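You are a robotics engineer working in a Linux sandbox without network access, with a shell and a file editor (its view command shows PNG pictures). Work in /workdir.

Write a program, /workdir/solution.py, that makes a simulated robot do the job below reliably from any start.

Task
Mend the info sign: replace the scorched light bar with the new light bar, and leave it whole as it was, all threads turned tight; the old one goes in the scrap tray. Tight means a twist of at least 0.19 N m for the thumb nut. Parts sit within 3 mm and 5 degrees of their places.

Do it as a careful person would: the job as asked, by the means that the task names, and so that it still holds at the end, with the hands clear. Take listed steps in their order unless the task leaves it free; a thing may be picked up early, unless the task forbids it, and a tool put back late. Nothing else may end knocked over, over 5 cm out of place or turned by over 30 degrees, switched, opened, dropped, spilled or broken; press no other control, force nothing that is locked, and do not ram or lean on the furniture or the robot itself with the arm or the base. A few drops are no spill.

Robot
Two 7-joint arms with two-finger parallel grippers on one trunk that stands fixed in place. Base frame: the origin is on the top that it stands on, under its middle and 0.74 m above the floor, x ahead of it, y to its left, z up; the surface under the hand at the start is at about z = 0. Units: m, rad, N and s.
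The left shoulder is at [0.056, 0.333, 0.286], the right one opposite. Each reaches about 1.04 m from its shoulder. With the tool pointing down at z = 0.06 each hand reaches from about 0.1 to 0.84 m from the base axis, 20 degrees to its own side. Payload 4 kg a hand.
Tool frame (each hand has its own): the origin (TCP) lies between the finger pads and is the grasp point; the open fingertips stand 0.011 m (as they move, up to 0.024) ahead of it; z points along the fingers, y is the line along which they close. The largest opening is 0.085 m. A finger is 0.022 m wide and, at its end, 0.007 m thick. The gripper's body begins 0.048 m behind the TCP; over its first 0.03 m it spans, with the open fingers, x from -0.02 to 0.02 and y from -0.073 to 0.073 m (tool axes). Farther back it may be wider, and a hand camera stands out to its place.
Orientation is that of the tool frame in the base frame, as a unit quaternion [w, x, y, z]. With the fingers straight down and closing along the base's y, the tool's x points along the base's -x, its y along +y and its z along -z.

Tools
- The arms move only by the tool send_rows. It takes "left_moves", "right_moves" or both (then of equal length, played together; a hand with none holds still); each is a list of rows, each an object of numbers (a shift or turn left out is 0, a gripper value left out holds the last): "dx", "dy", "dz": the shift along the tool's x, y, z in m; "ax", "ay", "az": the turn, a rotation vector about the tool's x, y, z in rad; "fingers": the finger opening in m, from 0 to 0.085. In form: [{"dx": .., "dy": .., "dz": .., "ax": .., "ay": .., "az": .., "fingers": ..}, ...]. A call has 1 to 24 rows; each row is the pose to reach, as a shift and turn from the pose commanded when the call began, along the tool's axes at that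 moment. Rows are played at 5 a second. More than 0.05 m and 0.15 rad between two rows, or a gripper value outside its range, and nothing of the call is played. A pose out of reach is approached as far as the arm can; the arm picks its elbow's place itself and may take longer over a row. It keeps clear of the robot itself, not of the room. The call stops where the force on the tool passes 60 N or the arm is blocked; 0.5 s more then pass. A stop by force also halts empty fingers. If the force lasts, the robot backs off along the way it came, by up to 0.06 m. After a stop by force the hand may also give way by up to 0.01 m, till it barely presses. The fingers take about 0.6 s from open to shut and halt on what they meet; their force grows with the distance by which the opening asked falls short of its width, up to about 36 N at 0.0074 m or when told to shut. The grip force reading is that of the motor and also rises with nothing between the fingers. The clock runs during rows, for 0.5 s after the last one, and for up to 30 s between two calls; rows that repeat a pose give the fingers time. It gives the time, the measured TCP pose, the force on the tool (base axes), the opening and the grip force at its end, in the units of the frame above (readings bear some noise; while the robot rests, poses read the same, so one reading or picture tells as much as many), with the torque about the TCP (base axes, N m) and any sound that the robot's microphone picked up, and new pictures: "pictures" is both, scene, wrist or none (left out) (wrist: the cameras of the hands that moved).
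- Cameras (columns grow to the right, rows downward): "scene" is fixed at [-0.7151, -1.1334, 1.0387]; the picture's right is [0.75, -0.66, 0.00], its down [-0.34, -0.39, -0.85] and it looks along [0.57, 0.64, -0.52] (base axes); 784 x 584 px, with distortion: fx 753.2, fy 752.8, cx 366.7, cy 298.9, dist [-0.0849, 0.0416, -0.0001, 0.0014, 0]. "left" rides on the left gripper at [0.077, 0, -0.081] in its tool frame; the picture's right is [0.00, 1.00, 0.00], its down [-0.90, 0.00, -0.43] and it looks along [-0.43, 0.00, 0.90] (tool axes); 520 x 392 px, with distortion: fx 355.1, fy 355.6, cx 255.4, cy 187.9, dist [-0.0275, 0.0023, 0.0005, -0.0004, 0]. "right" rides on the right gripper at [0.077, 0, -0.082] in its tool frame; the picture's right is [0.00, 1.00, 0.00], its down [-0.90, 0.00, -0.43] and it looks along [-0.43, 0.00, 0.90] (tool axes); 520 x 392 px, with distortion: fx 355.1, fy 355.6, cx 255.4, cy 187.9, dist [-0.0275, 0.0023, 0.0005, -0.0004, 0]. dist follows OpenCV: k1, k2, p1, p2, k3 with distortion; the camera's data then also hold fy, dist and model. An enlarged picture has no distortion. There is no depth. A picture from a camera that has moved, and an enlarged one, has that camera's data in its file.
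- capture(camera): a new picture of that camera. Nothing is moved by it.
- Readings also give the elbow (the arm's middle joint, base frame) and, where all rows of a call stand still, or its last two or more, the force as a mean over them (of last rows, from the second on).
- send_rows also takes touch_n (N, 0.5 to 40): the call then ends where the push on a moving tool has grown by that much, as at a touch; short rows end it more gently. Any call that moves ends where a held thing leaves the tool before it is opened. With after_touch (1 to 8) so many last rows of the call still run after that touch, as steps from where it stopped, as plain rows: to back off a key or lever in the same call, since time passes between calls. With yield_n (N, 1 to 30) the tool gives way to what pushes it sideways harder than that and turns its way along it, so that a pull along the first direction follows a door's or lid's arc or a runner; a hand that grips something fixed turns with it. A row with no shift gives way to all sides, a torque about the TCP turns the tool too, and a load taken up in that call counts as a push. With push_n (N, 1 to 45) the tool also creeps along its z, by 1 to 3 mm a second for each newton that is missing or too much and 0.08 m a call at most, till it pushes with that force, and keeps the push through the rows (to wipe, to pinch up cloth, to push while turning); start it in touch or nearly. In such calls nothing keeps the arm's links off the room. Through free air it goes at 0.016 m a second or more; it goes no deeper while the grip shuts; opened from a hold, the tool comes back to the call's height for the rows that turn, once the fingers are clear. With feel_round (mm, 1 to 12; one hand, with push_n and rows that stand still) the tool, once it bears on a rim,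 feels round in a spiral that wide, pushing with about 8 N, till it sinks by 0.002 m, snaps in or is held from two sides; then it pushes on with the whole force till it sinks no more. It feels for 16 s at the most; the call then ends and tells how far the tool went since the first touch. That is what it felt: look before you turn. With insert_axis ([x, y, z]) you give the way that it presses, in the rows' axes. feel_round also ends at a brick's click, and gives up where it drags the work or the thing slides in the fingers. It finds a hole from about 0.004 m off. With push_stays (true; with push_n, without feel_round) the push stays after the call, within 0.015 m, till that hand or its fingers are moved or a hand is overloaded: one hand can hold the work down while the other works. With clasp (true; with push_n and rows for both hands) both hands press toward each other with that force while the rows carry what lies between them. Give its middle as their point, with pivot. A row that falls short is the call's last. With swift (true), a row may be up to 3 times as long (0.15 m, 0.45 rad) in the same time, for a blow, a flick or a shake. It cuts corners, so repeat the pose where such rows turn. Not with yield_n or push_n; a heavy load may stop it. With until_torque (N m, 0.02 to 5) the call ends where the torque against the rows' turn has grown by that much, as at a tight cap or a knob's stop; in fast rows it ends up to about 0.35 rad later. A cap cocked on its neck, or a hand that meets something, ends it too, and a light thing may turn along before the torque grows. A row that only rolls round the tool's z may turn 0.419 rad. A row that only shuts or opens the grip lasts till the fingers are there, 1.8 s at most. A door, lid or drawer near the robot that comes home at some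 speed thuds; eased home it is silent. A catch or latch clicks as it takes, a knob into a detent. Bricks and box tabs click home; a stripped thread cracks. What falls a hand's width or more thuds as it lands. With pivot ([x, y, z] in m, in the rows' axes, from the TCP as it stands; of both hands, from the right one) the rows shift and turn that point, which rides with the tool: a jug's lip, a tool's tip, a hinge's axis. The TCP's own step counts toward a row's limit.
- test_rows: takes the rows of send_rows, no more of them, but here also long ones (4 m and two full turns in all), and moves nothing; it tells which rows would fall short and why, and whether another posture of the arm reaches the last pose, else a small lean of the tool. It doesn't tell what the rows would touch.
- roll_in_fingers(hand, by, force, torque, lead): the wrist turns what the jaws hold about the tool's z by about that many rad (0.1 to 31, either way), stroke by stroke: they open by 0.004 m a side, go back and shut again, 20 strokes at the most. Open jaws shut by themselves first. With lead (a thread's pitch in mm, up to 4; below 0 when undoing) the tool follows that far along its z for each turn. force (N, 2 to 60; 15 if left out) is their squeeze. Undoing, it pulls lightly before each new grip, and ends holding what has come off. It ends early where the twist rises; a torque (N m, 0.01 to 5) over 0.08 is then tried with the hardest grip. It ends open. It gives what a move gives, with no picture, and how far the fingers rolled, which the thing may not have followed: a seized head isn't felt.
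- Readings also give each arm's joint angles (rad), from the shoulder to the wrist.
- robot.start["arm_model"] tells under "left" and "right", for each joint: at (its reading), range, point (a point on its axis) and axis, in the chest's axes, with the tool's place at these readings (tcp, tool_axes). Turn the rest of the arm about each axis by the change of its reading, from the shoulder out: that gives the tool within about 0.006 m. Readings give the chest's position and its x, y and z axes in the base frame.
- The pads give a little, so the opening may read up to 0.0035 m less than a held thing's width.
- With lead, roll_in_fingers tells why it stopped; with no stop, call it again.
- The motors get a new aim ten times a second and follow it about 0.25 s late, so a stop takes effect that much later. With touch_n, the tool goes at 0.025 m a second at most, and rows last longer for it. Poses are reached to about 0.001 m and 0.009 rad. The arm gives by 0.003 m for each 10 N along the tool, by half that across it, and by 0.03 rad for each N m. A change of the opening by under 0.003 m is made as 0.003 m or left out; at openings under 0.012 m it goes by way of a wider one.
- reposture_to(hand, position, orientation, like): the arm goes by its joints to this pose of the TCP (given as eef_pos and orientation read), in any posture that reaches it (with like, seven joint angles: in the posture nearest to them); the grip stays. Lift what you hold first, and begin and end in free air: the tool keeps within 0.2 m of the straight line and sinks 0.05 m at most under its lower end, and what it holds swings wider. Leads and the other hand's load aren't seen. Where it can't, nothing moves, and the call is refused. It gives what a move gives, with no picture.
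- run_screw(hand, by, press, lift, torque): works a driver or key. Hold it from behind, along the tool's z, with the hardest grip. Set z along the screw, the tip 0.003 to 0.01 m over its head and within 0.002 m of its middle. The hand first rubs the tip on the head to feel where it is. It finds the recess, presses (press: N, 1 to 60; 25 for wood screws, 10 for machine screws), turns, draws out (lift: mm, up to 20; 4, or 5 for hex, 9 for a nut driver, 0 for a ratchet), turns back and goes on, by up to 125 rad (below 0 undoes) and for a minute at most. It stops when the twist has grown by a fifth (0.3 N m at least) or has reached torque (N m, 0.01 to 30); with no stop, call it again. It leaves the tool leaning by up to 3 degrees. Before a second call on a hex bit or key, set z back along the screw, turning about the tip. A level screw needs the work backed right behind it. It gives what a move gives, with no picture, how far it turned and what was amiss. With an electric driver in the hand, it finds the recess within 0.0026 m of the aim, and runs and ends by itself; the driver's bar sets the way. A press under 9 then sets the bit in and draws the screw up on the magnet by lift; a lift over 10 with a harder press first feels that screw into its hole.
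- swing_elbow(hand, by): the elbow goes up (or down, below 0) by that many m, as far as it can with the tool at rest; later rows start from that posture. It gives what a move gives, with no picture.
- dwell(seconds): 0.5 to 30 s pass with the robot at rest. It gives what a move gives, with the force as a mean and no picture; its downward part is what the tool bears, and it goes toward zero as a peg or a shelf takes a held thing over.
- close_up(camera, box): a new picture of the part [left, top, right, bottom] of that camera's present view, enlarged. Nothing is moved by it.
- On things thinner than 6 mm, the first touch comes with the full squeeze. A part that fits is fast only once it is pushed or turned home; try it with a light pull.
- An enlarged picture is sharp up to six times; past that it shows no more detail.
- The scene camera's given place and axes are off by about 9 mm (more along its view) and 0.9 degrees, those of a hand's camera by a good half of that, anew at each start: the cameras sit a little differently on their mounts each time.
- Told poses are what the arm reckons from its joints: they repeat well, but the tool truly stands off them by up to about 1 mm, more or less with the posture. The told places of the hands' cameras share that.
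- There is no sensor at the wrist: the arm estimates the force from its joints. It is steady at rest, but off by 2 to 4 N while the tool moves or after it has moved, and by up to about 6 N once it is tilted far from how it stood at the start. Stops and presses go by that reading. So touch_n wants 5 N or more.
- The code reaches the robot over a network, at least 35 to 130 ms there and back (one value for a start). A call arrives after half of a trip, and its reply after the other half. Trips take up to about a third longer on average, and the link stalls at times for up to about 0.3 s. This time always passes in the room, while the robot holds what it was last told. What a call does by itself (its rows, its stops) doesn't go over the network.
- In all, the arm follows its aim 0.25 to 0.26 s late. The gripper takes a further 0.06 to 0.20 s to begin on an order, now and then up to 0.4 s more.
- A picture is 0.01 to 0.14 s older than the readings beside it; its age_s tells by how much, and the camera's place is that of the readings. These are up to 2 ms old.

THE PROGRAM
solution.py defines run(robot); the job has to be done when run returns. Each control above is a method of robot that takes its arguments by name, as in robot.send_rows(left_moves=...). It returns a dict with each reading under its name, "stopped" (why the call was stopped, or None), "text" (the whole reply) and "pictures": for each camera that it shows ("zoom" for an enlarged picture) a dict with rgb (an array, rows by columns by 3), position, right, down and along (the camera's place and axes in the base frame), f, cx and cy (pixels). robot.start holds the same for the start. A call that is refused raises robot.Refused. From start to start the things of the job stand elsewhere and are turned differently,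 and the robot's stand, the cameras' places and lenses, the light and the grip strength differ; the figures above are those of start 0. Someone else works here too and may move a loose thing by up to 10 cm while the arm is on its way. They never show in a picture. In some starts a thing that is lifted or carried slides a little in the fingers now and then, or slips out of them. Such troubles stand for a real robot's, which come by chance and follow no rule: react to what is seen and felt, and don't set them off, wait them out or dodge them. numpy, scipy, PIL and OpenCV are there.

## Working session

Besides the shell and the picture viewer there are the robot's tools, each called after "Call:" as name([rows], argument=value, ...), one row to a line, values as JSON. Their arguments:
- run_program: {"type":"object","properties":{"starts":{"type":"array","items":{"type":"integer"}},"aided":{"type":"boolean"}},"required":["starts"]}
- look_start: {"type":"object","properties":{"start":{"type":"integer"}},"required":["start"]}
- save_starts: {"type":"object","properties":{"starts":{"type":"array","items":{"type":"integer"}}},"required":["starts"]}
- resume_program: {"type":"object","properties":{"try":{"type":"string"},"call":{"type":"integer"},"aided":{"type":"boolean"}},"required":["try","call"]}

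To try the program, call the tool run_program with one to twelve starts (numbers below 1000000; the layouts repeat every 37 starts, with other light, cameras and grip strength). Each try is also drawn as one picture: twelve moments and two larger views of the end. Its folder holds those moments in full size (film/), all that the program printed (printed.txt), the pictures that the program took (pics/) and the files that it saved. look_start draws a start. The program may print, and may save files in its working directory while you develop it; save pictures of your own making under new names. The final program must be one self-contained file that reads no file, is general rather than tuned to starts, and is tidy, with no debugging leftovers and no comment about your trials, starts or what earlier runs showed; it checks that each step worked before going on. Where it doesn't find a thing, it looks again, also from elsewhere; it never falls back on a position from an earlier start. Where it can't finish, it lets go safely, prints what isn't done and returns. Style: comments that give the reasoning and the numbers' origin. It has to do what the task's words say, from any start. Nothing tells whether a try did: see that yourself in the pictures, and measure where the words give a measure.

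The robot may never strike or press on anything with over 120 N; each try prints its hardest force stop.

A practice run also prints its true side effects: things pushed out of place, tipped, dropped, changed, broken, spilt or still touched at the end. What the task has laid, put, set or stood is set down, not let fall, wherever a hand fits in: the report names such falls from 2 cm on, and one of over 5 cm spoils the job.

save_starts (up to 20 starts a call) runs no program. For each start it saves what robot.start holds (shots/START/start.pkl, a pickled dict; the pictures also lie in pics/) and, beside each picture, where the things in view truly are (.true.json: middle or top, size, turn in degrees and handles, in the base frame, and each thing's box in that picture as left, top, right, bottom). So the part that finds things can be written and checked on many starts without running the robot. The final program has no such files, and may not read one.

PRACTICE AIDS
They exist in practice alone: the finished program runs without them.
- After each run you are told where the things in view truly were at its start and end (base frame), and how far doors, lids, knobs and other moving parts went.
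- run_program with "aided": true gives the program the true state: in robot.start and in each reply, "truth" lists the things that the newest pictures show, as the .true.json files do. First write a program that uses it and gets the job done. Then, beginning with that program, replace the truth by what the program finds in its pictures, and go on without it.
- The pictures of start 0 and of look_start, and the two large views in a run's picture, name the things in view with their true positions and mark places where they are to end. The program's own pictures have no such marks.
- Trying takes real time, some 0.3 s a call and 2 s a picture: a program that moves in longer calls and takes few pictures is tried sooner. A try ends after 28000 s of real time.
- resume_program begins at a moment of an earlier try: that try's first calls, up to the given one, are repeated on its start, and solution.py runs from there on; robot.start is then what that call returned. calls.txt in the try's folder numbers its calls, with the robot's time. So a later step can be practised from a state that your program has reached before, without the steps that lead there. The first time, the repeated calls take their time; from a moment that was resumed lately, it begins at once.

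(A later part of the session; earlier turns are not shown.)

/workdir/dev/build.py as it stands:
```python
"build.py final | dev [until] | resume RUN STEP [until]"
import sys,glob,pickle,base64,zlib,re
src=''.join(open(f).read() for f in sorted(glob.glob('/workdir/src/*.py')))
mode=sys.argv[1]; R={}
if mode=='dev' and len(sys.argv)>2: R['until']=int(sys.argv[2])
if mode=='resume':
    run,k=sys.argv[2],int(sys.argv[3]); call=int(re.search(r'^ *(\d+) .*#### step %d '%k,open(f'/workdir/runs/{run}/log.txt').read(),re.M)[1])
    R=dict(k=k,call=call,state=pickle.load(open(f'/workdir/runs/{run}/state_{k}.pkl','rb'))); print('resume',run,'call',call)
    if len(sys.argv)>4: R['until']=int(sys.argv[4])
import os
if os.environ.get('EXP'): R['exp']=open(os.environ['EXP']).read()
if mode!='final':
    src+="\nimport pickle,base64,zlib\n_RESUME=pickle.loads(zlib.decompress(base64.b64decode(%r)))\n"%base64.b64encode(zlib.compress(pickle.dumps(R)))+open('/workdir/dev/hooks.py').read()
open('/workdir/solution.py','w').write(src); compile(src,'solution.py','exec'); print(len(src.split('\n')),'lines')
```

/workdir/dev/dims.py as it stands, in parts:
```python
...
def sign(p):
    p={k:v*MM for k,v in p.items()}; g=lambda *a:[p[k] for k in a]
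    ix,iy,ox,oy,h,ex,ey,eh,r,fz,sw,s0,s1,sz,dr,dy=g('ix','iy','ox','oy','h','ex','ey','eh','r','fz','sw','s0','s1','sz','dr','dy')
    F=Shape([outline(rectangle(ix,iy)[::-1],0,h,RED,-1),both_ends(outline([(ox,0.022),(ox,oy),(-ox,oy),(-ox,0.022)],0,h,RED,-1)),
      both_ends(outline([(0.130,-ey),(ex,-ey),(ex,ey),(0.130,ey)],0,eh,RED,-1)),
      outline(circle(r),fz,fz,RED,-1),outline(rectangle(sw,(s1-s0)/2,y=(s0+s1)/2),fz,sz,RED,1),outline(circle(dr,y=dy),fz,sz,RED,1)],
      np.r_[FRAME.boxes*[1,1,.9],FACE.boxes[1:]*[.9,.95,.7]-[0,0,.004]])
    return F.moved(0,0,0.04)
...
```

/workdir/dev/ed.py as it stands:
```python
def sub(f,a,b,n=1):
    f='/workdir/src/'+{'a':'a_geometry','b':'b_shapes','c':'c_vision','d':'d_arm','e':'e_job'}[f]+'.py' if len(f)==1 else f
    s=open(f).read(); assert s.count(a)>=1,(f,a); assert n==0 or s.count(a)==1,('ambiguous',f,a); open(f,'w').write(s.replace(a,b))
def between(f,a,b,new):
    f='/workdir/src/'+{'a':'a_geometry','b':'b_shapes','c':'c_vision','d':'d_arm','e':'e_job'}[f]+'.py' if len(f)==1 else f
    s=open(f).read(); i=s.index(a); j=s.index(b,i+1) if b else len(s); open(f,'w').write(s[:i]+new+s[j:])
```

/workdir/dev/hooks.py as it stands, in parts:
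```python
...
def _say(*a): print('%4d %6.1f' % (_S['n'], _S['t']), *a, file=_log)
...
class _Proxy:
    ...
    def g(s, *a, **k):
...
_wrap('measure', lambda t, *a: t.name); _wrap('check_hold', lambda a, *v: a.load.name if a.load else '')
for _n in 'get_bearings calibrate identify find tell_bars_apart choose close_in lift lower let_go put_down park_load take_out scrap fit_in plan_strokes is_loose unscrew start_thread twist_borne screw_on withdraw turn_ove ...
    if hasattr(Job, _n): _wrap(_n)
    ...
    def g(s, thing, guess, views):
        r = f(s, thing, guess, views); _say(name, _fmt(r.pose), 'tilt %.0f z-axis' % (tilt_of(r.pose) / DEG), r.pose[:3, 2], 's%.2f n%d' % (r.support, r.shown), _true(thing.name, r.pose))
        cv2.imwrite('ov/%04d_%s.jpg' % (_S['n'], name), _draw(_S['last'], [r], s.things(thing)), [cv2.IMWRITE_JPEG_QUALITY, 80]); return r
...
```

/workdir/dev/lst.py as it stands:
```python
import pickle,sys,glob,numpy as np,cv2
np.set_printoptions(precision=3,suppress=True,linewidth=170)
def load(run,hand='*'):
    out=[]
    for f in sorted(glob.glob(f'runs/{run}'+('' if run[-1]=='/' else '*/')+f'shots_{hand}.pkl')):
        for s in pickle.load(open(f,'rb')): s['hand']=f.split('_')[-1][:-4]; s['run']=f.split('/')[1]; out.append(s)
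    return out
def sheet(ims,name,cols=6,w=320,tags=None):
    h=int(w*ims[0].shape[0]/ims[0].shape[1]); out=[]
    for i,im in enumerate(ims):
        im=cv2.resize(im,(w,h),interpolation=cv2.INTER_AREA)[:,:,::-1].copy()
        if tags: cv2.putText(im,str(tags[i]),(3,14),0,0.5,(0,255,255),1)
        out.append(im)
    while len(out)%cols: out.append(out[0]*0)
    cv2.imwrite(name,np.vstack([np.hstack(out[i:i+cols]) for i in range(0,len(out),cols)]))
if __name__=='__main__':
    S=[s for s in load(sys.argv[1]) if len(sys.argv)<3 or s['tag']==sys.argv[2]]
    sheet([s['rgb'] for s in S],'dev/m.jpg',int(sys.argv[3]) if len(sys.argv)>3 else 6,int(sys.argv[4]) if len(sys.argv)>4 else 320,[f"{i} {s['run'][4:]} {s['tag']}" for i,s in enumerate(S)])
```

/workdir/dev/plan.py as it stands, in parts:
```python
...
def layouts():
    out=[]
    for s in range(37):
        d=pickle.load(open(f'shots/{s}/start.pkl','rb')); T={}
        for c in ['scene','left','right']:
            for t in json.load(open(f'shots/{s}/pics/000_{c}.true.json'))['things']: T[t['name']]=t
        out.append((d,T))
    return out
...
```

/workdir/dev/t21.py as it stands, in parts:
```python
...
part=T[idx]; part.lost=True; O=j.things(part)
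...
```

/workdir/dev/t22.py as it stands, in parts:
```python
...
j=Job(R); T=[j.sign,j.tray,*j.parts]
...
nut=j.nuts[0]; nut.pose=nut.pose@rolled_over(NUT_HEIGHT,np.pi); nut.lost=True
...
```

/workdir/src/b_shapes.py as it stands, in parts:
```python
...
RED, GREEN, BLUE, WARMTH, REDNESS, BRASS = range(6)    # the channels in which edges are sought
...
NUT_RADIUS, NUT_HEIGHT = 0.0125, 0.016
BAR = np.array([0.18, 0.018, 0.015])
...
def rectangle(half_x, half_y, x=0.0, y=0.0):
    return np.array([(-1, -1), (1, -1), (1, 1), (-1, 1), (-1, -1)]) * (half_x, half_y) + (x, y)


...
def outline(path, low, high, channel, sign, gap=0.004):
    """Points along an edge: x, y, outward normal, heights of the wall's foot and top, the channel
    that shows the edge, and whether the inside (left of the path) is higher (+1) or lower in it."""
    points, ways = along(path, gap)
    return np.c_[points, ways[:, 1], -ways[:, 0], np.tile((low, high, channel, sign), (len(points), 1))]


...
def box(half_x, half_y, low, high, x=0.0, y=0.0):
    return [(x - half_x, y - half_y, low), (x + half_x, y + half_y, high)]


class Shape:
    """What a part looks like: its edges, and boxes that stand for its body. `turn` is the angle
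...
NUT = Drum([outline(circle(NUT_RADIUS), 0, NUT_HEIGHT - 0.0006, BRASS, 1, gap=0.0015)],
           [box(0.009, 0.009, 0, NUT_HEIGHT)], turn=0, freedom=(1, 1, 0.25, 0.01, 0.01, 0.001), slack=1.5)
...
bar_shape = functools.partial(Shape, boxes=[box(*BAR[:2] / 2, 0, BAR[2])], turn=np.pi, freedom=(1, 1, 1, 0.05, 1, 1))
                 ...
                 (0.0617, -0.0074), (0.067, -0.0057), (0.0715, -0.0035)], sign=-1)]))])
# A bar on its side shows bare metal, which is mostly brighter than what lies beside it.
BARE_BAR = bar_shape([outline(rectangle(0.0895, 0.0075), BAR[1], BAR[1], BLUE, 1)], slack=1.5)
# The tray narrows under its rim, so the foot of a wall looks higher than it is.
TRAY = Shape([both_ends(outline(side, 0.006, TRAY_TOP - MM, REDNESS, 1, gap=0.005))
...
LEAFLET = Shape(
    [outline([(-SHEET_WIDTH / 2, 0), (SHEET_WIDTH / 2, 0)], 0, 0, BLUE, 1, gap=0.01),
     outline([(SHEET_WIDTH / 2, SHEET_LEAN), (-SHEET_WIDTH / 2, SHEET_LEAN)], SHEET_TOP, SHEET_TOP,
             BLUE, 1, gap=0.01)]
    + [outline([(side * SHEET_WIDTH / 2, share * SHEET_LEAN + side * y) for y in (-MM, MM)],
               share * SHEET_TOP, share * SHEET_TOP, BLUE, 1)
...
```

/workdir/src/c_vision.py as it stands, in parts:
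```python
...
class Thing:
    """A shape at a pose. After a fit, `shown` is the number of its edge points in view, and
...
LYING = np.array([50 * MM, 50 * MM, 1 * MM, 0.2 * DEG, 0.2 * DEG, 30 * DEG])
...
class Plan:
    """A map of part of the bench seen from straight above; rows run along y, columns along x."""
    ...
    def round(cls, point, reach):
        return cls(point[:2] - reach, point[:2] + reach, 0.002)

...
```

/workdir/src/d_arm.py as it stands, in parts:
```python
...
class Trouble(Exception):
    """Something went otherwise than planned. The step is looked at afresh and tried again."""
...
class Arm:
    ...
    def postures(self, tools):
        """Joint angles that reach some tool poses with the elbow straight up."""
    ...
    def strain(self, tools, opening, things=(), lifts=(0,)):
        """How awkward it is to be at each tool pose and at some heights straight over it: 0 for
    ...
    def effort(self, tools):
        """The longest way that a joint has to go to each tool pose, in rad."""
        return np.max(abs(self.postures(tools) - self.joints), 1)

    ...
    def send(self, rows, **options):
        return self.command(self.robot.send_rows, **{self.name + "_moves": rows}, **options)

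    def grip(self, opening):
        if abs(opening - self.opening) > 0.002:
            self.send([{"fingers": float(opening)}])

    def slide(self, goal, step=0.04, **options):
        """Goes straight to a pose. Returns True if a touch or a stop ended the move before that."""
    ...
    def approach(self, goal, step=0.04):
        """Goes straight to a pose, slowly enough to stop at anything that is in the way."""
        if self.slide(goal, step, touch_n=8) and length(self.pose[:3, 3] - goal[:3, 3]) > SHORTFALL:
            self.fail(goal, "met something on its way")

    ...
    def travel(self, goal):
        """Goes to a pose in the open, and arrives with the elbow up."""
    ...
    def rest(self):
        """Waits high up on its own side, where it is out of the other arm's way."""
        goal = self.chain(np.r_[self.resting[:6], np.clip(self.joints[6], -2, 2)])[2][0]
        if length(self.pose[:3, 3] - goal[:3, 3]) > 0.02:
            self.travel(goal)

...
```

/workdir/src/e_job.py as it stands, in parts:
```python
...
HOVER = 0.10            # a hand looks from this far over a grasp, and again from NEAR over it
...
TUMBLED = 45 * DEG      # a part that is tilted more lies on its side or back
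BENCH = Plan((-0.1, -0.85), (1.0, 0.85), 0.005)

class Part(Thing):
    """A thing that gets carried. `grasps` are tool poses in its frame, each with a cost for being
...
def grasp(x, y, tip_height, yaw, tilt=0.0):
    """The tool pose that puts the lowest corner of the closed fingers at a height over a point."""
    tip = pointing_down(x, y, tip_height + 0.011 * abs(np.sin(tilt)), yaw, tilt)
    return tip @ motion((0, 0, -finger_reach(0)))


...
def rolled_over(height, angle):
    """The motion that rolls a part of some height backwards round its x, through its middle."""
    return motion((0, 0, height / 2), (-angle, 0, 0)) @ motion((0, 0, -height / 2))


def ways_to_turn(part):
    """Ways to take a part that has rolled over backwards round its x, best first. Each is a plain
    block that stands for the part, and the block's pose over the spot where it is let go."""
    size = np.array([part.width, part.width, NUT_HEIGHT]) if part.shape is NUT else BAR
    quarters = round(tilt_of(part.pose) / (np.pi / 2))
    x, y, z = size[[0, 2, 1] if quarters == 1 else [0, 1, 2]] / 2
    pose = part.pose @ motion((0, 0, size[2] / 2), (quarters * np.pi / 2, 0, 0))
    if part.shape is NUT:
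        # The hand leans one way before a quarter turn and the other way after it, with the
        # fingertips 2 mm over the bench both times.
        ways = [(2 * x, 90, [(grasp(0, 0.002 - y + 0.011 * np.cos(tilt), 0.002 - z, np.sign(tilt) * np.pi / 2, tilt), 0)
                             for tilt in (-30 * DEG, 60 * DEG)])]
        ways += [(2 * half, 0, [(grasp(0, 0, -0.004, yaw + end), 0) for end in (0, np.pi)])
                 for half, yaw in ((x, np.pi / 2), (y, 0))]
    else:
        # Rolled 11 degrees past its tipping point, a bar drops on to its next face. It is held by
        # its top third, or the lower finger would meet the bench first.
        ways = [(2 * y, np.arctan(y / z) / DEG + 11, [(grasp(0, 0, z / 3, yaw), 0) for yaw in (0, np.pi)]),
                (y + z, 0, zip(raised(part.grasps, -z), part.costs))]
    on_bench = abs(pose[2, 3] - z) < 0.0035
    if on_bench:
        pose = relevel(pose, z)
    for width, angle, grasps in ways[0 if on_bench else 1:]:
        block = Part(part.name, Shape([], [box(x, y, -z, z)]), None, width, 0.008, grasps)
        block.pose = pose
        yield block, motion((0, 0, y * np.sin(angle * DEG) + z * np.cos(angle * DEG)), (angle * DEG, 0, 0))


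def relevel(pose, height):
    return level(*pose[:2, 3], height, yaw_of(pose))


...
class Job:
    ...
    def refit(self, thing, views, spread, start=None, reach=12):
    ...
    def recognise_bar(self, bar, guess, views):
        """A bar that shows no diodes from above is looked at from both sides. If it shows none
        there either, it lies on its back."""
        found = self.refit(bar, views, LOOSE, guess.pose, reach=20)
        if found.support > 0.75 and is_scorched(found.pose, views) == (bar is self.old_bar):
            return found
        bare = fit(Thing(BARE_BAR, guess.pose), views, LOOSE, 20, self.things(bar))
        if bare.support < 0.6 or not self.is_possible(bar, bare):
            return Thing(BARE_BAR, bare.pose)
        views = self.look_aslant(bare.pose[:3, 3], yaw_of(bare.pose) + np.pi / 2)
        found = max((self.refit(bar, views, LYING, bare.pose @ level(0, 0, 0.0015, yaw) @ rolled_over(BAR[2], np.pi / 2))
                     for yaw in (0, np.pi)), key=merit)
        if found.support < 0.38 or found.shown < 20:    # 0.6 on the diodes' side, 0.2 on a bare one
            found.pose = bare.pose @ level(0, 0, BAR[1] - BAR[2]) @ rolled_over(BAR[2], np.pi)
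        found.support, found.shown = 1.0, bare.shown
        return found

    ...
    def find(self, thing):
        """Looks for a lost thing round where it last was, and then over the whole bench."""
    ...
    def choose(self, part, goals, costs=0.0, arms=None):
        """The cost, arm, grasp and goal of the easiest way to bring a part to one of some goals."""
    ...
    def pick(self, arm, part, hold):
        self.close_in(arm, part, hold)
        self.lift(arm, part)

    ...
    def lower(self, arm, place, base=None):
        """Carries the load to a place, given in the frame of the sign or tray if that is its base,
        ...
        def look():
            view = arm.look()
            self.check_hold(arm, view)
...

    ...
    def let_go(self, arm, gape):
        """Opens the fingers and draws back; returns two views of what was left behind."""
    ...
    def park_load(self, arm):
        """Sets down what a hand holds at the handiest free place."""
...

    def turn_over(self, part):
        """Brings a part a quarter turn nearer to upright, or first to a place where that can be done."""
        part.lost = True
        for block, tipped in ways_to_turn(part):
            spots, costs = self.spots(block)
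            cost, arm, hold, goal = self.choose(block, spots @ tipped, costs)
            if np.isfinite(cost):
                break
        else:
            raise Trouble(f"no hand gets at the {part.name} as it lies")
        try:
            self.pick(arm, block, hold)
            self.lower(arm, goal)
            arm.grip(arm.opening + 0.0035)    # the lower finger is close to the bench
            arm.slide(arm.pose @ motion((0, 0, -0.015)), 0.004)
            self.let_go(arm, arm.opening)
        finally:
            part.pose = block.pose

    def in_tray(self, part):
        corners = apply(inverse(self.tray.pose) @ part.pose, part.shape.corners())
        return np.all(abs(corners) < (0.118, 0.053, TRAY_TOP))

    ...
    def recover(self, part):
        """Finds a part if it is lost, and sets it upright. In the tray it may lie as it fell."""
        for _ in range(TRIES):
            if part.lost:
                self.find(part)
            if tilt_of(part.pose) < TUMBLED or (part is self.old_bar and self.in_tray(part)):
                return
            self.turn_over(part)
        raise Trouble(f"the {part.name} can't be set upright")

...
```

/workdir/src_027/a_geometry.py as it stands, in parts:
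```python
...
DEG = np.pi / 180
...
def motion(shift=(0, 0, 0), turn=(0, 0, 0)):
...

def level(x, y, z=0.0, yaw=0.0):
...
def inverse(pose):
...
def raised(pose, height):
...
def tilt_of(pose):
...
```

Call:
resume_program(try="036_start0", call=127, aided=true)

```text
start 0: the program ran to its end; ended at 793 s after 204 calls; force stops 0; side effects: none; picture: runs/038_start0/film.png
truly, at the start (base frame, m): sign housing middle [0.325, 0.187, 0.027], turned -32.0 degrees; new light bar middle [0.279, -0.077, 0.008], turned -74.0 degrees; sign face middle [0.325, 0.187, 0.047], turned -32.0 degrees; sign frame middle [0.325, 0.187, 0.047], turned -32.0 degrees; thumb nut middle [0.202, 0.265, 0.053], turned -32.0 degrees; thumb nut middle [0.447, 0.109, 0.053], turned -32.0 degrees; scrap top [0.348, -0.393, 0.004], turned 7.0 degrees; repair leaflet middle [0.66, -0.216, 0.133], turned -104.0 degrees; scrap tray middle [0.348, -0.393, 0.014], turned 7.0 degrees
truly, at the end (base frame, m): 
Traceback (most recent call last):
  File "solution.py", line 1787, in run
    try: _run(p)
         ~~~~^^^
  File "solution.py", line 1651, in run
    if not job.carry_out(step):
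           ~~~~~~~~~~~~~^^^^^^
  File "solution.py", line 1775, in _carry2
    if _S['k'] == _RESUME.get('k') and _RESUME.get('exp'): exec(_RESUME['exp'], dict(globals(), job=s))
                                                           ~~~~^^^^^^^^^^^^^^^^^^^^^^^^^^^^^^^^^^^^^^^^
  File "<string>", line 4, in <module>
  File "solution.py", line 1599, in recover
    raise Trouble(f"the {part.name} can't be set upright")
<run_path>.Trouble: the new bar can't be set upright
```

```bash
cd /workdir; grep -v ' repo \| swin ' runs/038_start0/log.txt | grep -v ' send ' | cut -c1-200 | head -60; grep -B1 -A4 ' lower = ' runs/038_start0/log.txt | cut -c1-200 | head -8
```

```text
 109    0.0 #### step 3 cpu 0
 111  340.3 == find new bar
 121  364.3 == identify new bar   
 121  364.3 guesses bare(50.9 -101.8 -5.0 | 0.29 0.12 87.46) s0.81 n291 bare(57.4 -37.1 -1.3 | -0.05 -4.36 83.07) s0.56 n254 bare(56.5 -16.5 -3.1 | 0.33 -3.92 84.25) s0.54 n236 bare(302.0 127.0 34.8 |
 130  395.3 close new bar (50.2 -101.0 -0.5 | 0.26 -0.10 87.46) d [ 0.84  0.72  4.51 -0.03 -0.22  0.  ] s0.52 n258 fits 3 TRUE [  51. -103.] z0 y-93.0 t180
 132  397.4 recognise_bar (50.8 -100.8 16.0 | -0.32 -0.92 -92.86) tilt 179 z-axis [-0.01 -0.02 -1.  ] s1.00 n194 TRUE [  51. -103.] z0 y-93.0 t180
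 132  397.4 == turn_over new bar
 132  397.4 == choose new bar  
 132  397.4    choose = 2.1359 left (-0.0 0.0 26.5 | 0.00 -0.00 0.00) (200.0 -170.0 11.5 | 50.21 -0.00 120.00)
 132  397.4 == close_in left new bar 
 139  406.6 == lift left new bar
 141  408.1 == lower left 
 148  421.2    lower = 0.0067
 150  423.8 == let_go left 
 155  427.4    let_go =  
 155  427.4 == find new bar
 164  448.2 == identify new bar   
 164  448.2 guesses bare(196.8 -175.1 -5.7 | 0.05 -0.36 132.65) s0.97 n291 bare(260.4 -242.9 -2.3 | -0.01 1.72 132.19) s0.46 n291 bare(299.9 -338.1 29.4 | -0.00 -0.39 7.39) s0.46 n259 bare(132.1 -106.
 175  483.8 close new bar (195.9 -174.7 -2.0 | 0.03 0.34 133.35) d [ 0.85  0.35  3.69 -0.01  0.7   0.7 ] s0.49 n258 fits 3 TRUE [ 197. -176.] z0 y-47.0 t180
 175  483.8 recognise_bar (197.6 -174.9 -4.5 | 0.06 0.24 133.24) tilt 0 z-axis [-0.  0.  1.] s0.00 n0 TRUE [ 197. -176.] z0 y-47.0 t180
 186  511.8 close new bar (237.6 -218.7 -3.3 | 0.04 0.22 133.27) d [11.22  0.66 -0.06  0.03 -1.5   1.08] s0.33 n258 fits 3 TRUE [ 197. -176.] z0 y-47.0 t180
 186  511.8 recognise_bar (254.5 -236.2 -1.8 | 0.02 0.24 133.24) tilt 0 z-axis [-0.  0.  1.] s0.00 n0 TRUE [ 197. -176.] z0 y-47.0 t180
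 190  524.6 close new bar (270.9 -341.3 12.3 | 0.00 0.77 7.47) d [ -7.34   0.57 -16.87   0.01   1.16   0.08] s0.12 n238 fits 3 TRUE [ 197. -176.] z0 y-47.0 t180
 190  524.6 recognise_bar (299.1 -338.4 8.4 | -0.00 0.76 7.54) tilt 1 z-axis [0.01 0.   1.  ] s0.00 n0 TRUE [ 197. -176.] z0 y-47.0 t180
 199  545.8 close new bar (154.5 -130.4 -0.4 | -0.03 -0.30 133.31) d [-10.98   0.47   3.03  -0.04  -1.82  -0.48] s0.33 n258 fits 3 TRUE [ 197. -176.] z0 y-47.0 t180
 199  545.8 recognise_bar (134.5 -110.0 -0.3 | 0.01 -0.08 133.28) tilt 0 z-axis [ 0. -0.  1.] s0.00 n0 TRUE [ 197. -176.] z0 y-47.0 t180
 199  545.8 TROUBLE the new bar wasn't found
 218  597.0 == identify new bar   
 218  597.0 guesses bare(198.9 -175.5 -2.6 | 0.23 0.34 133.52) s0.94 n374 bare(878.6 487.3 -5.4 | 0.04 -1.55 91.93) s0.83 n92 bare(815.3 -536.2 12.1 | -0.04 -1.49 152.58) s0.70 n97 bare(577.7 -163.6 1
 229  633.4 close new bar (196.8 -175.4 -1.6 | 0.15 0.31 133.34) d [ 1.5   1.45  0.98 -0.08 -0.03 -0.18] s0.48 n258 fits 3 TRUE [ 197. -176.] z0 y-47.0 t180
 237  650.8 recognise_bar (197.0 -174.1 14.6 | -0.29 -1.06 -46.85) tilt 179 z-axis [ 0.01 -0.02 -1.  ] s1.00 n194 TRUE [ 197. -176.] z0 y-47.0 t180
 237  650.8 == turn_over new bar
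 237  650.8 == choose new bar  
 237  650.8    choose = 1.4038 left (-0.0 0.0 26.5 | 0.00 -0.00 0.00) (200.0 -170.0 11.5 | 50.21 -0.00 120.00)
 237  650.8 == close_in left new bar 
 245  663.9 == lift left new bar
 247  665.3 == lower left 
 254  679.3    lower = 0.0024
 256  681.8 == let_go left 
 261  685.2    let_go =  
 261  685.2 == find new bar
 271  707.3 == identify new bar   
 271  707.3 guesses bare(192.8 -173.7 -5.0 | 0.08 -0.11 119.67) s0.90 n291 (200.5 -187.7 -3.0 | 0.02 0.08 119.76) s0.44 n387 bare(299.3 -338.6 29.1 | 0.00 0.18 7.39) s0.46 n259 bare(152.5 -103.3 -4.6 
 282  743.0 close new bar (192.5 -174.1 -1.9 | -0.02 0.04 119.73) d [-0.29  0.46  3.02 -0.1   0.15  0.05] s0.49 n258 fits 3 TRUE [ 192. -175.] z0 y-60.0 t180
 290  760.5 recognise_bar (192.9 -173.0 14.0 | -0.15 -0.76 -60.41) tilt 179 z-axis [ 0.   -0.01 -1.  ] s1.00 n194 TRUE [ 192. -175.] z0 y-60.0 t180
 290  760.5 == turn_over new bar
 290  760.5 == choose new bar  
 290  760.5    choose = 1.386 left (-0.0 0.0 26.5 | 0.00 -0.00 0.00) (200.0 -170.0 11.5 | 50.21 -0.00 120.00)
 290  760.5 == close_in left new bar 
 297  772.2 == lift left new bar
 299  773.6 == lower left 
 306  786.6    lower = 0.0031
 308  789.3 == let_go left 
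 313  792.7    let_go =  
 313  792.7 CRASH Traceback (most recent call last):
  File "solution.py", line 1787, in run
    try: _run(p)
         ~~~~^^^
  File "solution.py", line 1651, in run
    if not job.carry_out(step):
 148  421.2     L send 11x{'dx': 0.0001, 'dy': -0.0179, 'dz': 0.0098} {'touch_n': 6} -> (219.5 -157.9 31.0 | 50.47 -0.44 119.88) F [1.3 0.3 0.7] Tz -0.27 w 0.0184 q [ 0.69  1.16 -0.06  1.5  -1.01  1.2
 148  421.2    lower = 0.0067
 149  422.4     L send 1x{'fingers': 0.0219}  -> (219.5 -157.7 30.9 | 50.40 -0.06 119.58) F [1.9 0.4 1.1] Tz -0.33 w 0.0221 q [ 0.69  1.16 -0.07  1.5  -1.01  1.24  1.07]  TEXT ['hardest press of base,
 150  423.8     L send 4x{'dz': -0.015}  -> (231.3 -151.5 37.9 | 50.42 0.08 119.58) F [0.5 0.4 1.4] Tz -0.23 w 0.0221 q [ 0.67  1.15 -0.06  1.49 -0.99  1.26  1.06]  TEXT ['hardest press of base, trunk
 150  423.8 == let_go left 
 151  424.7     L send 1x{'dy': 0.0308, 'dz': -0.0166}  -> (230.6 -151.1 73.0 | 50.35 -0.00 119.65) F [ 0.3 -0.1  2. ] Tz -0.36 w 0.0221 q [ 0.67  1.07 -0.06  1.52 -0.98  1.28  1.01]  TEXT ['hardest p
--
 254  679.3     L send 11x{'dy': -0.0179, 'dz': 0.0099} {'touch_n': 6} -> (220.8 -158.7 27.2 | 50.18 -0.12 120.08) F [0.  2.1 2.6] Tz 0.14 w 0.0179 q [ 0.7   1.16 -0.05  1.5  -1.02  1.24  1.07] STOP s
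```

```bash
cd /workdir; python - <<'E'
import sys; sys.path.insert(0,'dev')
from ed import *
sub('b',"""# A bar on its side shows bare metal, which is mostly brighter than what lies beside it.
BARE_BAR = bar_shape([outline(rectangle(0.0895, 0.0075), BAR[1], BAR[1], BLUE, 1)], slack=1.5)
""","""# A bar on its side or back shows bare metal, which is mostly brighter than what lies beside it.
# Either way it is within 1.5 mm of a square rod.
ROD = BAR[1:].mean()
BARE_BAR = bar_shape([outline(rectangle(0.0895, ROD / 2), ROD, ROD, BLUE, 1)], slack=1.5)
""")
between('e','def ways_to_turn','def relevel','''def stand_ins(nut):
    """Ways to take a nut that has rolled over backwards round its x, best first. Each is a plain
    block that stands for the nut, and the block's pose over the spot where it is let go."""
    quarters = round(tilt_of(nut.pose) / (np.pi / 2))
    x, y, z = np.array([nut.width, nut.width, NUT_HEIGHT])[[0, 2, 1] if quarters == 1 else [0, 1, 2]] / 2
    pose = nut.pose @ motion((0, 0, NUT_HEIGHT / 2), (quarters * np.pi / 2, 0, 0))
    # To turn it, the hand leans one way before a quarter turn and the other way after it, with the
    # fingertips 2 mm over the bench both times. Where there is no room for that, it is only moved.
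    ways = [(2 * half, level(0, 0, z), [(grasp(0, 0, -0.004, yaw + end), 0) for end in (0, np.pi)])
            for half, yaw in ((x, np.pi / 2), (y, 0))]
    if abs(pose[2, 3] - z) < 0.0035:
        pose = relevel(pose, z)
        ways.insert(0, (2 * x, motion((0, 0, y), (np.pi / 2, 0, 0)), [
            (grasp(0, 0.002 - y + 0.011 * np.cos(tilt), 0.002 - z, np.sign(tilt) * np.pi / 2, tilt), 0)
            for tilt in (-30 * DEG, 60 * DEG)]))
    for width, release, grasps in ways:
        block = Part(nut.name, Shape([], [box(x, y, -z, z)]), None, width, 0.008, grasps)
        block.pose = pose
        yield block, release


''')
between('e','    def turn_over(self, part):','    def in_tray','''    def turn_nut(self, nut):
        """Brings a nut a quarter turn nearer to upright, or first to a place where that can be done."""
        nut.lost = True
        for block, release in stand_ins(nut):
            spots, costs = self.spots(block)
            cost, arm, hold, goal = self.choose(block, spots @ release, costs)
            if np.isfinite(cost):
                self.pick(arm, block, hold)
                self.lower(arm, goal)
                self.let_go(arm, block.gape)
                nut.pose = block.pose
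                return
        raise Trouble("no hand gets at the nut as it lies")

    def turn_bar(self, bar):
        """Brings a bar a quarter turn nearer to upright by passing it from hand to hand."""
        bar.lost = True
        rod = Part(bar.name, Shape([], BARE_BAR.boxes), None, ROD, bar.entry, zip(bar.grasps, bar.costs))
        rod.pose = bar.pose @ rolled_over(BAR[2], -round(tilt_of(bar.pose) / (np.pi / 2)) * np.pi / 2)
        rod.pose[2, 3] = max(rod.pose[2, 3], 0)
        meetings = [(arm, level(*MEETING, yaw) @ rolled_over(ROD, -np.pi / 4)) for arm, yaw in zip(self.arms, (np.pi, 0))]
        cost, giver, hold, meeting = min((self.choose(rod, pose[None], arms=[arm]) for arm, pose in meetings),
                                         key=lambda option: option[0])
        if not np.isfinite(cost):
            raise Trouble(f"no hand gets at the {bar.name} as it lies")
        self.pick(giver, rod, hold)
        giver.travel(meeting @ hold)
        self.park_load(self.hand_over(giver, rod))
        bar.pose = rod.pose

    def hand_over(self, giver, rod):
        """The other hand takes a rod by its far end, at right angles to the giver. Returns the arm
        that then holds it; the empty one draws back."""
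        taker, turned = giver.other, rod.pose @ rolled_over(ROD, np.pi / 2)
        end = -0.05 * np.sign(inverse(giver.hold)[0, 3])
        tools = np.array([turned @ grasp(end, 0, 0.002, yaw) for yaw in (0, np.pi)])
        tool, back = tools[np.argmin(taker.effort(tools))], motion((0, 0, -HOVER))
        taker.grip(2 * ROD)
        taker.travel(tool @ back)
        try:
            taker.approach(tool)
            taker.grip(0)
            if abs(taker.opening - ROD) < 0.003:
                giver.load, taker.load, taker.hold = None, rod, inverse(taker.pose) @ turned
        finally:
            empty = giver if taker.load else taker
            empty.grip(2 * ROD)
            empty.slide(empty.pose @ back)
            empty.rest()
        return empty.other

''')
sub('e',"""            self.turn_over(part)
""","""            (self.turn_nut if part.shape is NUT else self.turn_bar)(part)
""")
sub('e',"""        found = max((self.refit(bar, views, LYING, bare.pose @ level(0, 0, 0.0015, yaw) @ rolled_over(BAR[2], np.pi / 2))
                     for yaw in (0, np.pi)), key=merit)""","""        side = rolled_over(ROD, np.pi / 2)
        found = max((self.refit(bar, views, LYING, bare.pose @ level(0, 0, 0, yaw) @ side) for yaw in (0, np.pi)),
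                    key=merit)""")
sub('e',"found.pose = bare.pose @ level(0, 0, BAR[1] - BAR[2]) @ rolled_over(BAR[2], np.pi)","found.pose = bare.pose @ side @ side")
sub('e',"BENCH = Plan(","MEETING = (0.33, 0.0, 0.15)    # where the hands meet in a V: over the sign, and short of the leaflet\nBENCH = Plan(")
sub('dev/hooks.py'.join(['/workdir/','']),"withdraw turn_over'","withdraw turn_nut turn_bar hand_over'")
E
cat > dev/t25.py <<'E'
from lib import *
from plan import layouts
LAY=layouts(); np.set_printoptions(precision=2,suppress=True,linewidth=200)
class R: pass
for M in ((0.33,0,0.15),(0.30,0,0.15),(0.36,0,0.15),(0.33,0,0.2),(0.28,0,0.2)):
  out=[]
  for st in range(37):
    r=R(); r.start=LAY[st][0]; j=Job(r); T=LAY[st][1]
    P=lambda n: level(*T[n]['centre'][:2],0,T[n]['yaw']*DEG)
    j.room.leaflet=Thing(LEAFLET,P('repair leaflet')@level(0,-0.0965))
    w=0
    for a,yaw in zip(j.arms,(np.pi,0)):
        m=level(*M,yaw)@rolled_over(ROD,-np.pi/4)
        tools=np.array([m@grasp(x,0,0.002,y) for x in (-0.05,0.05) for y in (0,np.pi)])
        s=a.strain(tools,0.033,lifts=(0,HOVER)); w=max(w,s.reshape(2,2).min(1).max())
        if st==0: print(a.name,s,a.postures(tools)[:2],a.strain(m@j.new_bar.grasps,0.03).reshape(8,7))
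    out.append(w)
  print(M,np.array(out))
E
cd dev; python t25.py | tail -60 | cut -c1-220 | grep -v '^ \[' 
```

```text
Traceback (most recent call last):
  File "/workdir/dev/t25.py", line 3, in <module>
    LAY=layouts(); np.set_printoptions(precision=2,suppress=True,linewidth=200)
  File "/workdir/dev/plan.py", line 5, in layouts
    d=pickle.load(open(f'shots/{s}/start.pkl','rb')); T={}
                  ~~~~^^^^^^^^^^^^^^^^^^^^^^^^^^^^^
FileNotFoundError: [Errno 2] No such file or directory: 'shots/0/start.pkl'
```

```bash
cd /workdir; python dev/t25.py | cut -c1-260 | grep -v '^ \[' 
```

```text
left [0.   0.01  inf  inf] [[ 0.3   0.45  0.    2.19 -1.34  0.77  0.84]
right [ inf  inf 0.01 0.  ] [[ 0.42  0.32  0.    2.47  1.52 -0.7   1.07]
(0.33, 0, 0.15) [inf inf inf inf inf inf inf inf inf inf inf inf inf inf inf inf inf inf inf inf inf inf inf inf inf inf inf inf inf inf inf inf inf inf inf inf inf]
left [0.07 0.07  inf  inf] [[ 0.33  0.41  0.    2.28 -1.41  0.75  0.91]
right [ inf  inf 0.07 0.07] [[ 0.48  0.29  0.    2.55  1.42 -0.69  1.14]
(0.3, 0, 0.15) [inf inf inf inf inf inf inf inf inf inf inf inf inf inf inf inf inf inf inf inf inf inf inf inf inf inf inf inf inf inf inf inf inf inf inf inf inf]
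left [0.   0.02 0.35 0.35] [[ 0.27  0.49  0.    2.1  -1.27  0.79  0.78]
right [0.35 0.35 0.02 0.  ] [[ 0.38  0.36  0.    2.39 -1.52  0.72 -2.14]
(0.36, 0, 0.15) [0.35 0.35 0.35 0.35 0.35 0.35 0.35 0.35 0.35 0.35 0.35 0.35 0.35 0.35 0.35 0.35 0.35 0.35 0.35 0.35 0.35 0.35 0.35 0.35 0.35 0.35 0.35 0.35 0.35 0.35 0.35 0.35 0.35 0.35 0.35 0.35 0.35]
left [0.   0.37 0.37 0.61] [[ 0.3   0.33  0.    2.13 -1.17  0.82  0.61]
right [0.61 0.37 0.37 0.  ] [[ 0.42  0.16  0.    2.39 -1.34  0.72 -2.44]
(0.33, 0, 0.2) [0.37 0.37 0.37 0.37 0.37 0.37 0.37 0.37 0.37 0.37 0.37 0.37 0.37 0.37 0.37 0.37 0.37 0.37 0.37 0.37 0.37 0.37 0.37 0.37 0.37 0.37 0.37 0.37 0.37 0.37 0.37 0.37 0.37 0.37 0.37 0.37 0.37]
left [0.06 0.43  inf  inf] [[ 0.35  0.25  0.    2.27 -1.25  0.77  0.66]
right [ inf  inf 0.43 0.06] [[ 0.53  0.07  0.    2.51 -1.45  0.66 -2.41]
(0.28, 0, 0.2) [inf inf inf inf inf inf inf inf inf inf inf inf inf inf inf inf inf inf inf inf inf inf inf inf inf inf inf inf inf inf inf inf inf inf inf inf inf]
```

```bash
cd /workdir; sed -i 's/^for M in .*/for M in ((0.38,0,0.15),(0.40,0,0.15),(0.42,0,0.15),(0.38,0,0.18),(0.40,0,0.2)):/; s/    out.append(w)/    out.append(w); G=min(globals().get("G",1) if st else 1,j.room.gaps(np.array([M])+[[.09,0,0],[.13,.07,.07],[.13,-.07,.07]]).min())/; s/  print(M,np.array(out))/  print(M,G,np.array(out))/' dev/t25.py; python dev/t25.py | cut -c1-260 | grep -v '^ \[' 
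```

```text
left [0.   0.04 0.19 0.19] [[ 0.26  0.52  0.    2.04 -1.23  0.81  0.74]
right [0.19 0.19 0.04 0.  ] [[ 0.35  0.38  0.    2.33 -1.46  0.73 -2.19]
(0.38, 0, 0.15) 0.02702556042943699 [0.19 0.19 0.19 0.19 0.19 0.19 0.19 0.19 0.19 0.19 0.19 0.19 0.19 0.19 0.19 0.19 0.19 0.19 0.19 0.19 0.19 0.19 0.19 0.19 0.19 0.19 0.19 0.19 0.19 0.19 0.19 0.19 0.19 0.19 0.19 0.19 0.19]
left [0.   0.06 0.07 0.07] [[ 0.25  0.55  0.    1.97 -1.19  0.83  0.7 ]
right [0.07 0.07 0.06 0.  ] [[ 0.33  0.41  0.    2.28 -1.41  0.75 -2.23]
(0.4, 0, 0.15) 0.009594197509197563 [0.07 0.07 0.07 0.07 0.07 0.07 0.07 0.07 0.07 0.07 0.07 0.07 0.07 0.07 0.07 0.07 0.07 0.07 0.07 0.07 0.07 0.07 0.07 0.07 0.07 0.07 0.07 0.07 0.07 0.07 0.07 0.07 0.07 0.07 0.07 0.07 0.07]
left [0.   0.08 0.01 0.01] [[ 0.24  0.58  0.    1.91 -1.16  0.85  0.66]
right [0.01 0.01 0.08 0.  ] [[ 0.31  0.44  0.    2.22 -1.36  0.76 -2.28]
(0.42, 0, 0.15) -0.007837165411041923 [0.01 0.01 0.05 0.01 0.01 0.01 0.08 0.01 0.08 0.01 0.01 0.01 0.01 0.01 0.01 0.28 0.01 0.01 0.08 0.01 0.01 0.01 0.01 0.01 0.01 0.01 0.01 0.01 0.01 0.01 0.01 0.01 0.01 0.01 0.01 0.01 0.01]
left [0.   0.22 0.11 0.19] [[ 0.26  0.46  0.    2.01 -1.15  0.84  0.62]
right [0.19 0.11 0.22 0.  ] [[ 0.35  0.3   0.    2.3  -1.33  0.75 -2.37]
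(0.38, 0, 0.18) 0.03114271602811417 [0.11 0.11 0.11 0.11 0.11 0.11 0.11 0.11 0.11 0.11 0.11 0.11 0.11 0.11 0.11 0.22 0.11 0.11 0.11 0.11 0.11 0.11 0.11 0.11 0.11 0.11 0.11 0.11 0.11 0.11 0.11 0.11 0.11 0.11 0.11 0.11 0.11]
left [0.   0.43 0.01 0.39] [[ 0.25  0.45  0.    1.92 -1.08  0.89  0.52]
right [0.39 0.01 0.43 0.  ] [[ 0.33  0.28  0.    2.21 -1.22  0.79 -2.5 ]
(0.4, 0, 0.2) 0.026984482211758955 [0.01 0.01 0.01 0.01 0.01 0.01 0.01 0.01 0.01 0.01 0.01 0.01 0.01 0.01 0.01 0.43 0.01 0.01 0.01 0.01 0.01 0.01 0.01 0.01 0.01 0.01 0.01 0.01 0.01 0.01 0.01 0.01 0.01 0.01 0.01 0.01 0.01]
```

```bash
cd /workdir; sed -i 's/^MEETING = (0.33, 0.0, 0.15)/MEETING = (0.38, 0.0, 0.17)/' src/e_job.py; cat > /tmp/x5.py <<'E'
bar = job.new_bar
def tr(tag):
    arm.look(); r = [(t['centre'], t['foot_top_z'], t['tilt']) for t in _S['truth'] if t['name'] == 'new light bar']; _say(tag, r); return r
for angle, h in ((90, 0.09), (85, 0.1), (80, 0.09)):
    arm = job.arms[0]
    hold = min([level(0, 0, 0, yaw) @ grasp(0, 0, 0.003, 0) for yaw in (0, np.pi)], key=lambda g: arm.strain(bar.pose @ g, 0.03)[0])
    job.pick(arm, bar, hold)
    goals = [level(0.3, -0.14, 0.1, yaw) @ motion(turn=(s * 55 * DEG, 0, 0)) for yaw in np.arange(12) * np.pi / 6 for s in (1, -1)]
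    ends = [g @ motion(turn=(np.sign(g[2, 1]) * (angle - 55) * DEG, 0, 0)) for g in goals]
    k = np.argmin(arm.strain(np.array(goals) @ hold, 0.03) + arm.strain(np.array(ends) @ hold, 0.03))
    arm.travel(goals[k] @ hold); arm.slide(ends[k] @ hold); arm.slide(raised(ends[k] @ hold, h - 0.1))
    arm.load = None; arm.grip(0.03); arm.send([{'dz': -0.06}] * 2, swift=True); tr('dropped')
    arm.slide(raised(arm.pose, 0.1))
    bar.lost = True; job.find(bar)
    if tilt_of(bar.pose) > 1: break
job.recover(bar)
E
EXP=/tmp/x5.py python dev/build.py resume 027_start0 3 2
```

```text
resume 027_start0 call 109
1819 lines
```

Call:
resume_program(try="027_start0", call=109, aided=true)

```text
start 0: the program ran to its end; ended at 484 s after 81 calls; force stops 0; side effects: none; picture: runs/039_start0/film.png
truly, at the start (base frame, m): sign housing middle [0.325, 0.187, 0.027], turned -32.0 degrees; new light bar middle [0.279, -0.077, 0.008], turned -74.0 degrees; sign face middle [0.325, 0.187, 0.047], turned -32.0 degrees; sign frame middle [0.325, 0.187, 0.047], turned -32.0 degrees; thumb nut middle [0.202, 0.265, 0.053], turned -32.0 degrees; thumb nut middle [0.447, 0.109, 0.053], turned -32.0 degrees; scrap top [0.348, -0.393, 0.004], turned 7.0 degrees; repair leaflet middle [0.66, -0.216, 0.133], turned -104.0 degrees; scrap tray middle [0.348, -0.393, 0.014], turned 7.0 degrees
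truly, at the end (base frame, m): sign housing middle [0.325, 0.188, 0.027], turned -32.0 degrees; new light bar middle [0.395, -0.082, 0.008], turned 120.0 degrees; sign face middle [0.325, 0.188, 0.047], turned -32.0 degrees; sign frame middle [0.325, 0.188, 0.047], turned -32.0 degrees; thumb nut middle [0.202, 0.265, 0.053], turned -32.0 degrees; thumb nut middle [0.462, -0.031, 0.008], turned -3.0 degrees; scrap top [0.348, -0.393, 0.004], turned 7.0 degrees; repair leaflet middle [0.66, -0.216, 0.133], turned -104.0 degrees; scrap tray middle [0.348, -0.393, 0.014], turned 7.0 degrees
The sign is mended.
```

```bash
cd /workdir; grep -v ' swin ' runs/039_start0/log.txt | awk '/== turn_bar/{f=1} /== find/{f=0} f||!/ send | repo /' | sed 's/TEXT.*//' | cut -c1-220 | sed -n 8,110p
```

```text
 127  338.7 == find new bar
 137  361.3 == identify new bar   
 137  361.3 guesses bare(158.2 -139.4 -2.1 | -0.20 0.07 65.82) s1.00 n294 bare(192.7 -60.8 -4.5 | -0.10 -0.20 65.62) s0.53 n294 bare(119.6 -221.2 -4.8 | -0.11 -0.10 65.26) s0.48 n294 bare(197.2 -50.9 -4.9 | -0.14 0.62 65
 141  379.3 close new bar (159.3 -141.8 -1.2 | -0.26 -0.19 65.58) d [-1.74 -2.    0.87 -0.06 -0.25 -0.24] s0.36 n258 fits 3 TRUE [ 159. -141.] z0 y-114.0 t90
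 149  396.8 recognise_bar (175.4 -138.5 0.5 | -57.30 -0.01 -114.36) tilt 90 z-axis [-0.91  0.41 -0.  ] s1.00 n196 TRUE [ 159. -141.] z0 y-114.0 t90
 149  396.8 == turn_bar new bar
 149  396.8 == choose new bar 
 149  396.8    choose = 0.123 left (-20.0 0.0 28.0 | 0.00 -0.00 0.00) (380.0 -5.8 172.4 | 40.51 -0.00 180.00)
 149  396.8 == choose new bar 
 149  396.8    choose = 0.4459 right (25.0 -0.0 29.8 | 0.00 -11.91 180.00) (380.0 5.8 172.4 | 40.51 -0.00 0.00)
 149  396.8 == close_in left new bar 
 150  399.4     L repo   -> (160.7 -153.6 128.5 | -0.12 -0.19 65.76) F [-0.2  0.   0.5] Tz 0.01 w 0.0851 q [ 1.36  0.62 -0.01  1.6   0.01  0.92  0.62]  
 152  400.5     L send 2x{'dx': 0.0004, 'dy': 0.0006, 'dz': 0.0655, 'ax': 0.0015, 'ay': 0.0035, 'az': 0.0019}  -> (159.7 -154.0 62.2 | -0.29 0.19 65.60) F [-0.1  1.8  0.6] Tz 0.11 w 0.0851 q [ 1.36  0.72 -0.02  1.67  0.0
 154  401.9     L send 1x{'fingers': 0.0285}  -> (160.2 -153.8 62.7 | -0.29 0.19 65.60) F [0.4 1.8 0.8] Tz 0.11 w 0.0285 q [ 1.35  0.72 -0.02  1.67  0.02  0.74  0.61]  
 155  403.9     L send 1x{'dx': -0.0003, 'dy': 0.0003, 'dz': 0.0347, 'ax': -0.0013, 'ay': -0.0031, 'az': -0.0009} {'touch_n': 8} -> (160.0 -152.9 27.3 | -0.29 0.19 65.60) F [0.3 1.6 0. ] Tz 0.02 w 0.0285 q [1.37 0.78 0. 
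 156  405.2     L send 1x{'fingers': 0.0}  -> (159.9 -153.2 27.7 | -0.29 0.19 65.66) F [ 0.3  1.4 -0.2] Tz -0.01 w 0.0147 q [1.37 0.78 0.   1.69 0.   0.66 0.63]  
 156  405.2 == lift left new bar
 158  406.6     L send 1x{'dx': 0.0001, 'dy': -0.0001, 'dz': -0.016} {'touch_n': 8} -> (160.4 -153.6 43.6 | -0.29 0.19 65.60) F [ 0.5  0.5 -1. ] Tz -0.08 w 0.0147 q [1.36 0.75 0.   1.68 0.   0.7  0.63]  
 159  407.8     L send 2x{'dx': 0.0002, 'dy': -0.0003, 'dz': -0.0691}  -> (159.5 -153.4 113.2 | -0.19 0.12 65.60) F [-0.3 -0.2 -0.2] Tz 0.04 w 0.0147 q [ 1.36  0.64 -0.01  1.63  0.01  0.87  0.62]  
 160  412.1     L repo   -> (400.4 14.1 192.0 | 40.64 0.15 179.88) F [-0.8  0.5 -0.4] Tz 0.03 w 0.0147 q [ 0.27  0.43 -0.    2.11 -1.23  0.81  0.72]  
 160  412.1 == hand_over left new bar
 161  413.6     R send 1x{'fingers': 0.033}  -> (200.4 -620.2 450.2 | 0.00 0.00 96.65) F [-0.3 -0.8 -0.9] Tz -0.16 w 0.0336 q [-0.98  0.03  0.15  1.38 -0.    1.74 -0.33]  
 162  417.3     R repo   -> (330.0 -82.0 261.5 | -40.20 -0.17 179.50) F [-1.9 -2.   1. ] Tz -0.09 w 0.0336 q [ 0.04  0.12 -0.08  2.24 -0.99  0.96  0.55]  
 163  421.9     R send 3x{'dx': 0.0002, 'dy': -0.0003, 'dz': 0.0999, 'ax': 0.0032, 'ay': -0.0002, 'az': -0.0053} {'touch_n': 8} -> (330.3 -11.6 190.6 | -40.53 0.15 -179.88) F [-2.1 -1.5  0.9] Tz -0.19 w 0.0336 q [ 0.25  
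 164  423.1     R send 1x{'fingers': 0.0}  -> (330.2 -11.6 190.9 | -40.53 0.30 -179.75) F [-2.1 -1.4  2.6] Tz -0.12 w 0.0179 q [ 0.25  0.33 -0.13  2.31 -1.36  0.7   0.83]  
 165  424.1     L send 1x{'fingers': 0.033}  -> (400.1 13.9 193.1 | 40.53 -0.00 180.00) F [-0.7  0.1 -0.3] Tz -0.01 w 0.0328 q [ 0.27  0.43 -0.    2.11 -1.22  0.81  0.71]  
 166  425.4     L send 3x{'dz': -0.1}  -> (399.7 85.4 262.7 | 40.53 -0.00 180.00) F [-0.8  0.1 -0.1] Tz 0.01 w 0.0328 q [ 0.15  0.26  0.09  2.05 -0.98  1.05  0.55]  
 167  428.0     L repo   -> (424.6 378.0 340.3 | 25.73 7.21 -174.45) F [ 0.2 -0.5 -0.7] Tz 0.02 w 0.0328 q [-0.47  0.14  0.07  1.71 -0.49  1.4   0.56]  
 168  430.3     L repo   -> (199.7 620.3 450.0 | 0.22 -0.06 -147.37) F [ 0.1 -0.4  0.5] Tz 0.02 w 0.0328 q [-1.02  0.03  0.11  1.37 -0.01  1.74  0.56]  
 168  430.3    hand_over = right
 168  430.3 == park_load right
 168  430.3 == put_down right 
 168  430.3 == lower right  
 169  436.4     R repo   -> (425.0 -133.7 110.6 | -0.55 -0.19 -59.75) F [ 0.2 -0.1 -0.5] Tz 0.0 w 0.0179 q [ 0.46  0.51 -0.04  1.89  0.04  0.74  1.57]  
 171  440.1     R send 2x{'dx': 0.0003, 'dy': 0.0006, 'dz': 0.0724, 'ax': -0.0047, 'ay': 0.0026, 'az': -0.0028} {'touch_n': 8} -> (425.0 -133.3 38.6 | -0.10 -0.06 -59.75) F [-0.4  0.5  0.6] Tz 0.09 w 0.0179 q [ 0.46  0.6
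 173  442.9     R send 11x{'dz': 0.0204} {'touch_n': 6} -> (425.5 -132.8 25.9 | -0.10 -0.06 -59.49) F [-0.8 -1.   2.4] Tz 0.22 w 0.0179 q [ 0.46  0.69 -0.04  1.96  0.06  0.5   1.55] STOP stopped in row 10 (right hand): t
 173  442.9    lower = -0.0003
 173  442.9 == let_go right 
 174  443.9     R send 1x{'fingers': 0.0285}  -> (424.9 -133.6 25.9 | -0.10 -0.06 -59.49) F [-1.  -0.8 -0.2] Tz 0.17 w 0.0288 q [ 0.46  0.68 -0.04  1.96  0.06  0.5   1.55]  
 175  444.7     R send 1x{'dy': -0.0001, 'dz': -0.035}  -> (424.4 -133.2 61.2 | 0.10 0.06 -59.49) F [-0.8  0.  -0.8] Tz 0.07 w 0.0288 q [ 0.45  0.61 -0.06  1.95  0.06  0.59  1.55]  
 176  446.2     R send 1x{'fingers': 0.085}  -> (424.7 -133.1 61.0 | 0.00 -0.00 -59.49) F [-0.8 -0.1 -0.1] Tz 0.05 w 0.0851 q [ 0.45  0.61 -0.06  1.94  0.06  0.59  1.55]  
 178  447.4     R send 2x{'dz': -0.065}  -> (425.3 -133.7 126.2 | 0.10 0.06 -59.49) F [-0.6 -1.4  0. ] Tz 0.09 w 0.0851 q [ 0.43  0.48 -0.08  1.88  0.06  0.78  1.56]  
 179  447.4    let_go =  
 179  447.4 == find new bar
 186  463.0 == identify new bar   
 186  463.0 guesses (395.9 -81.1 -1.0 | 0.11 0.03 120.45) s1.00 n387 bare(354.1 -10.5 -3.3 | 0.06 0.28 120.55) s0.58 n294 bare(605.8 -76.5 0.5 | -0.00 -0.03 75.77) s0.56 n275 bare(437.4 -151.8 -2.7 | 0.08 -0.08 120.43) s
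 190  483.3 close new bar (395.8 -81.1 -0.7 | 0.16 0.10 120.50) d [0.02 0.09 0.31 0.06 0.07 0.05] s0.99 n258 fits 3 TRUE [395. -82.] z0 y120.0 t0
 190  483.3 recognise_bar (395.8 -81.1 -0.7 | 0.16 0.10 120.50) tilt 0 z-axis [0. 0. 1.] s0.99 n258 TRUE [395. -82.] z0 y120.0 t0
 190  483.3 END cpu 18
```

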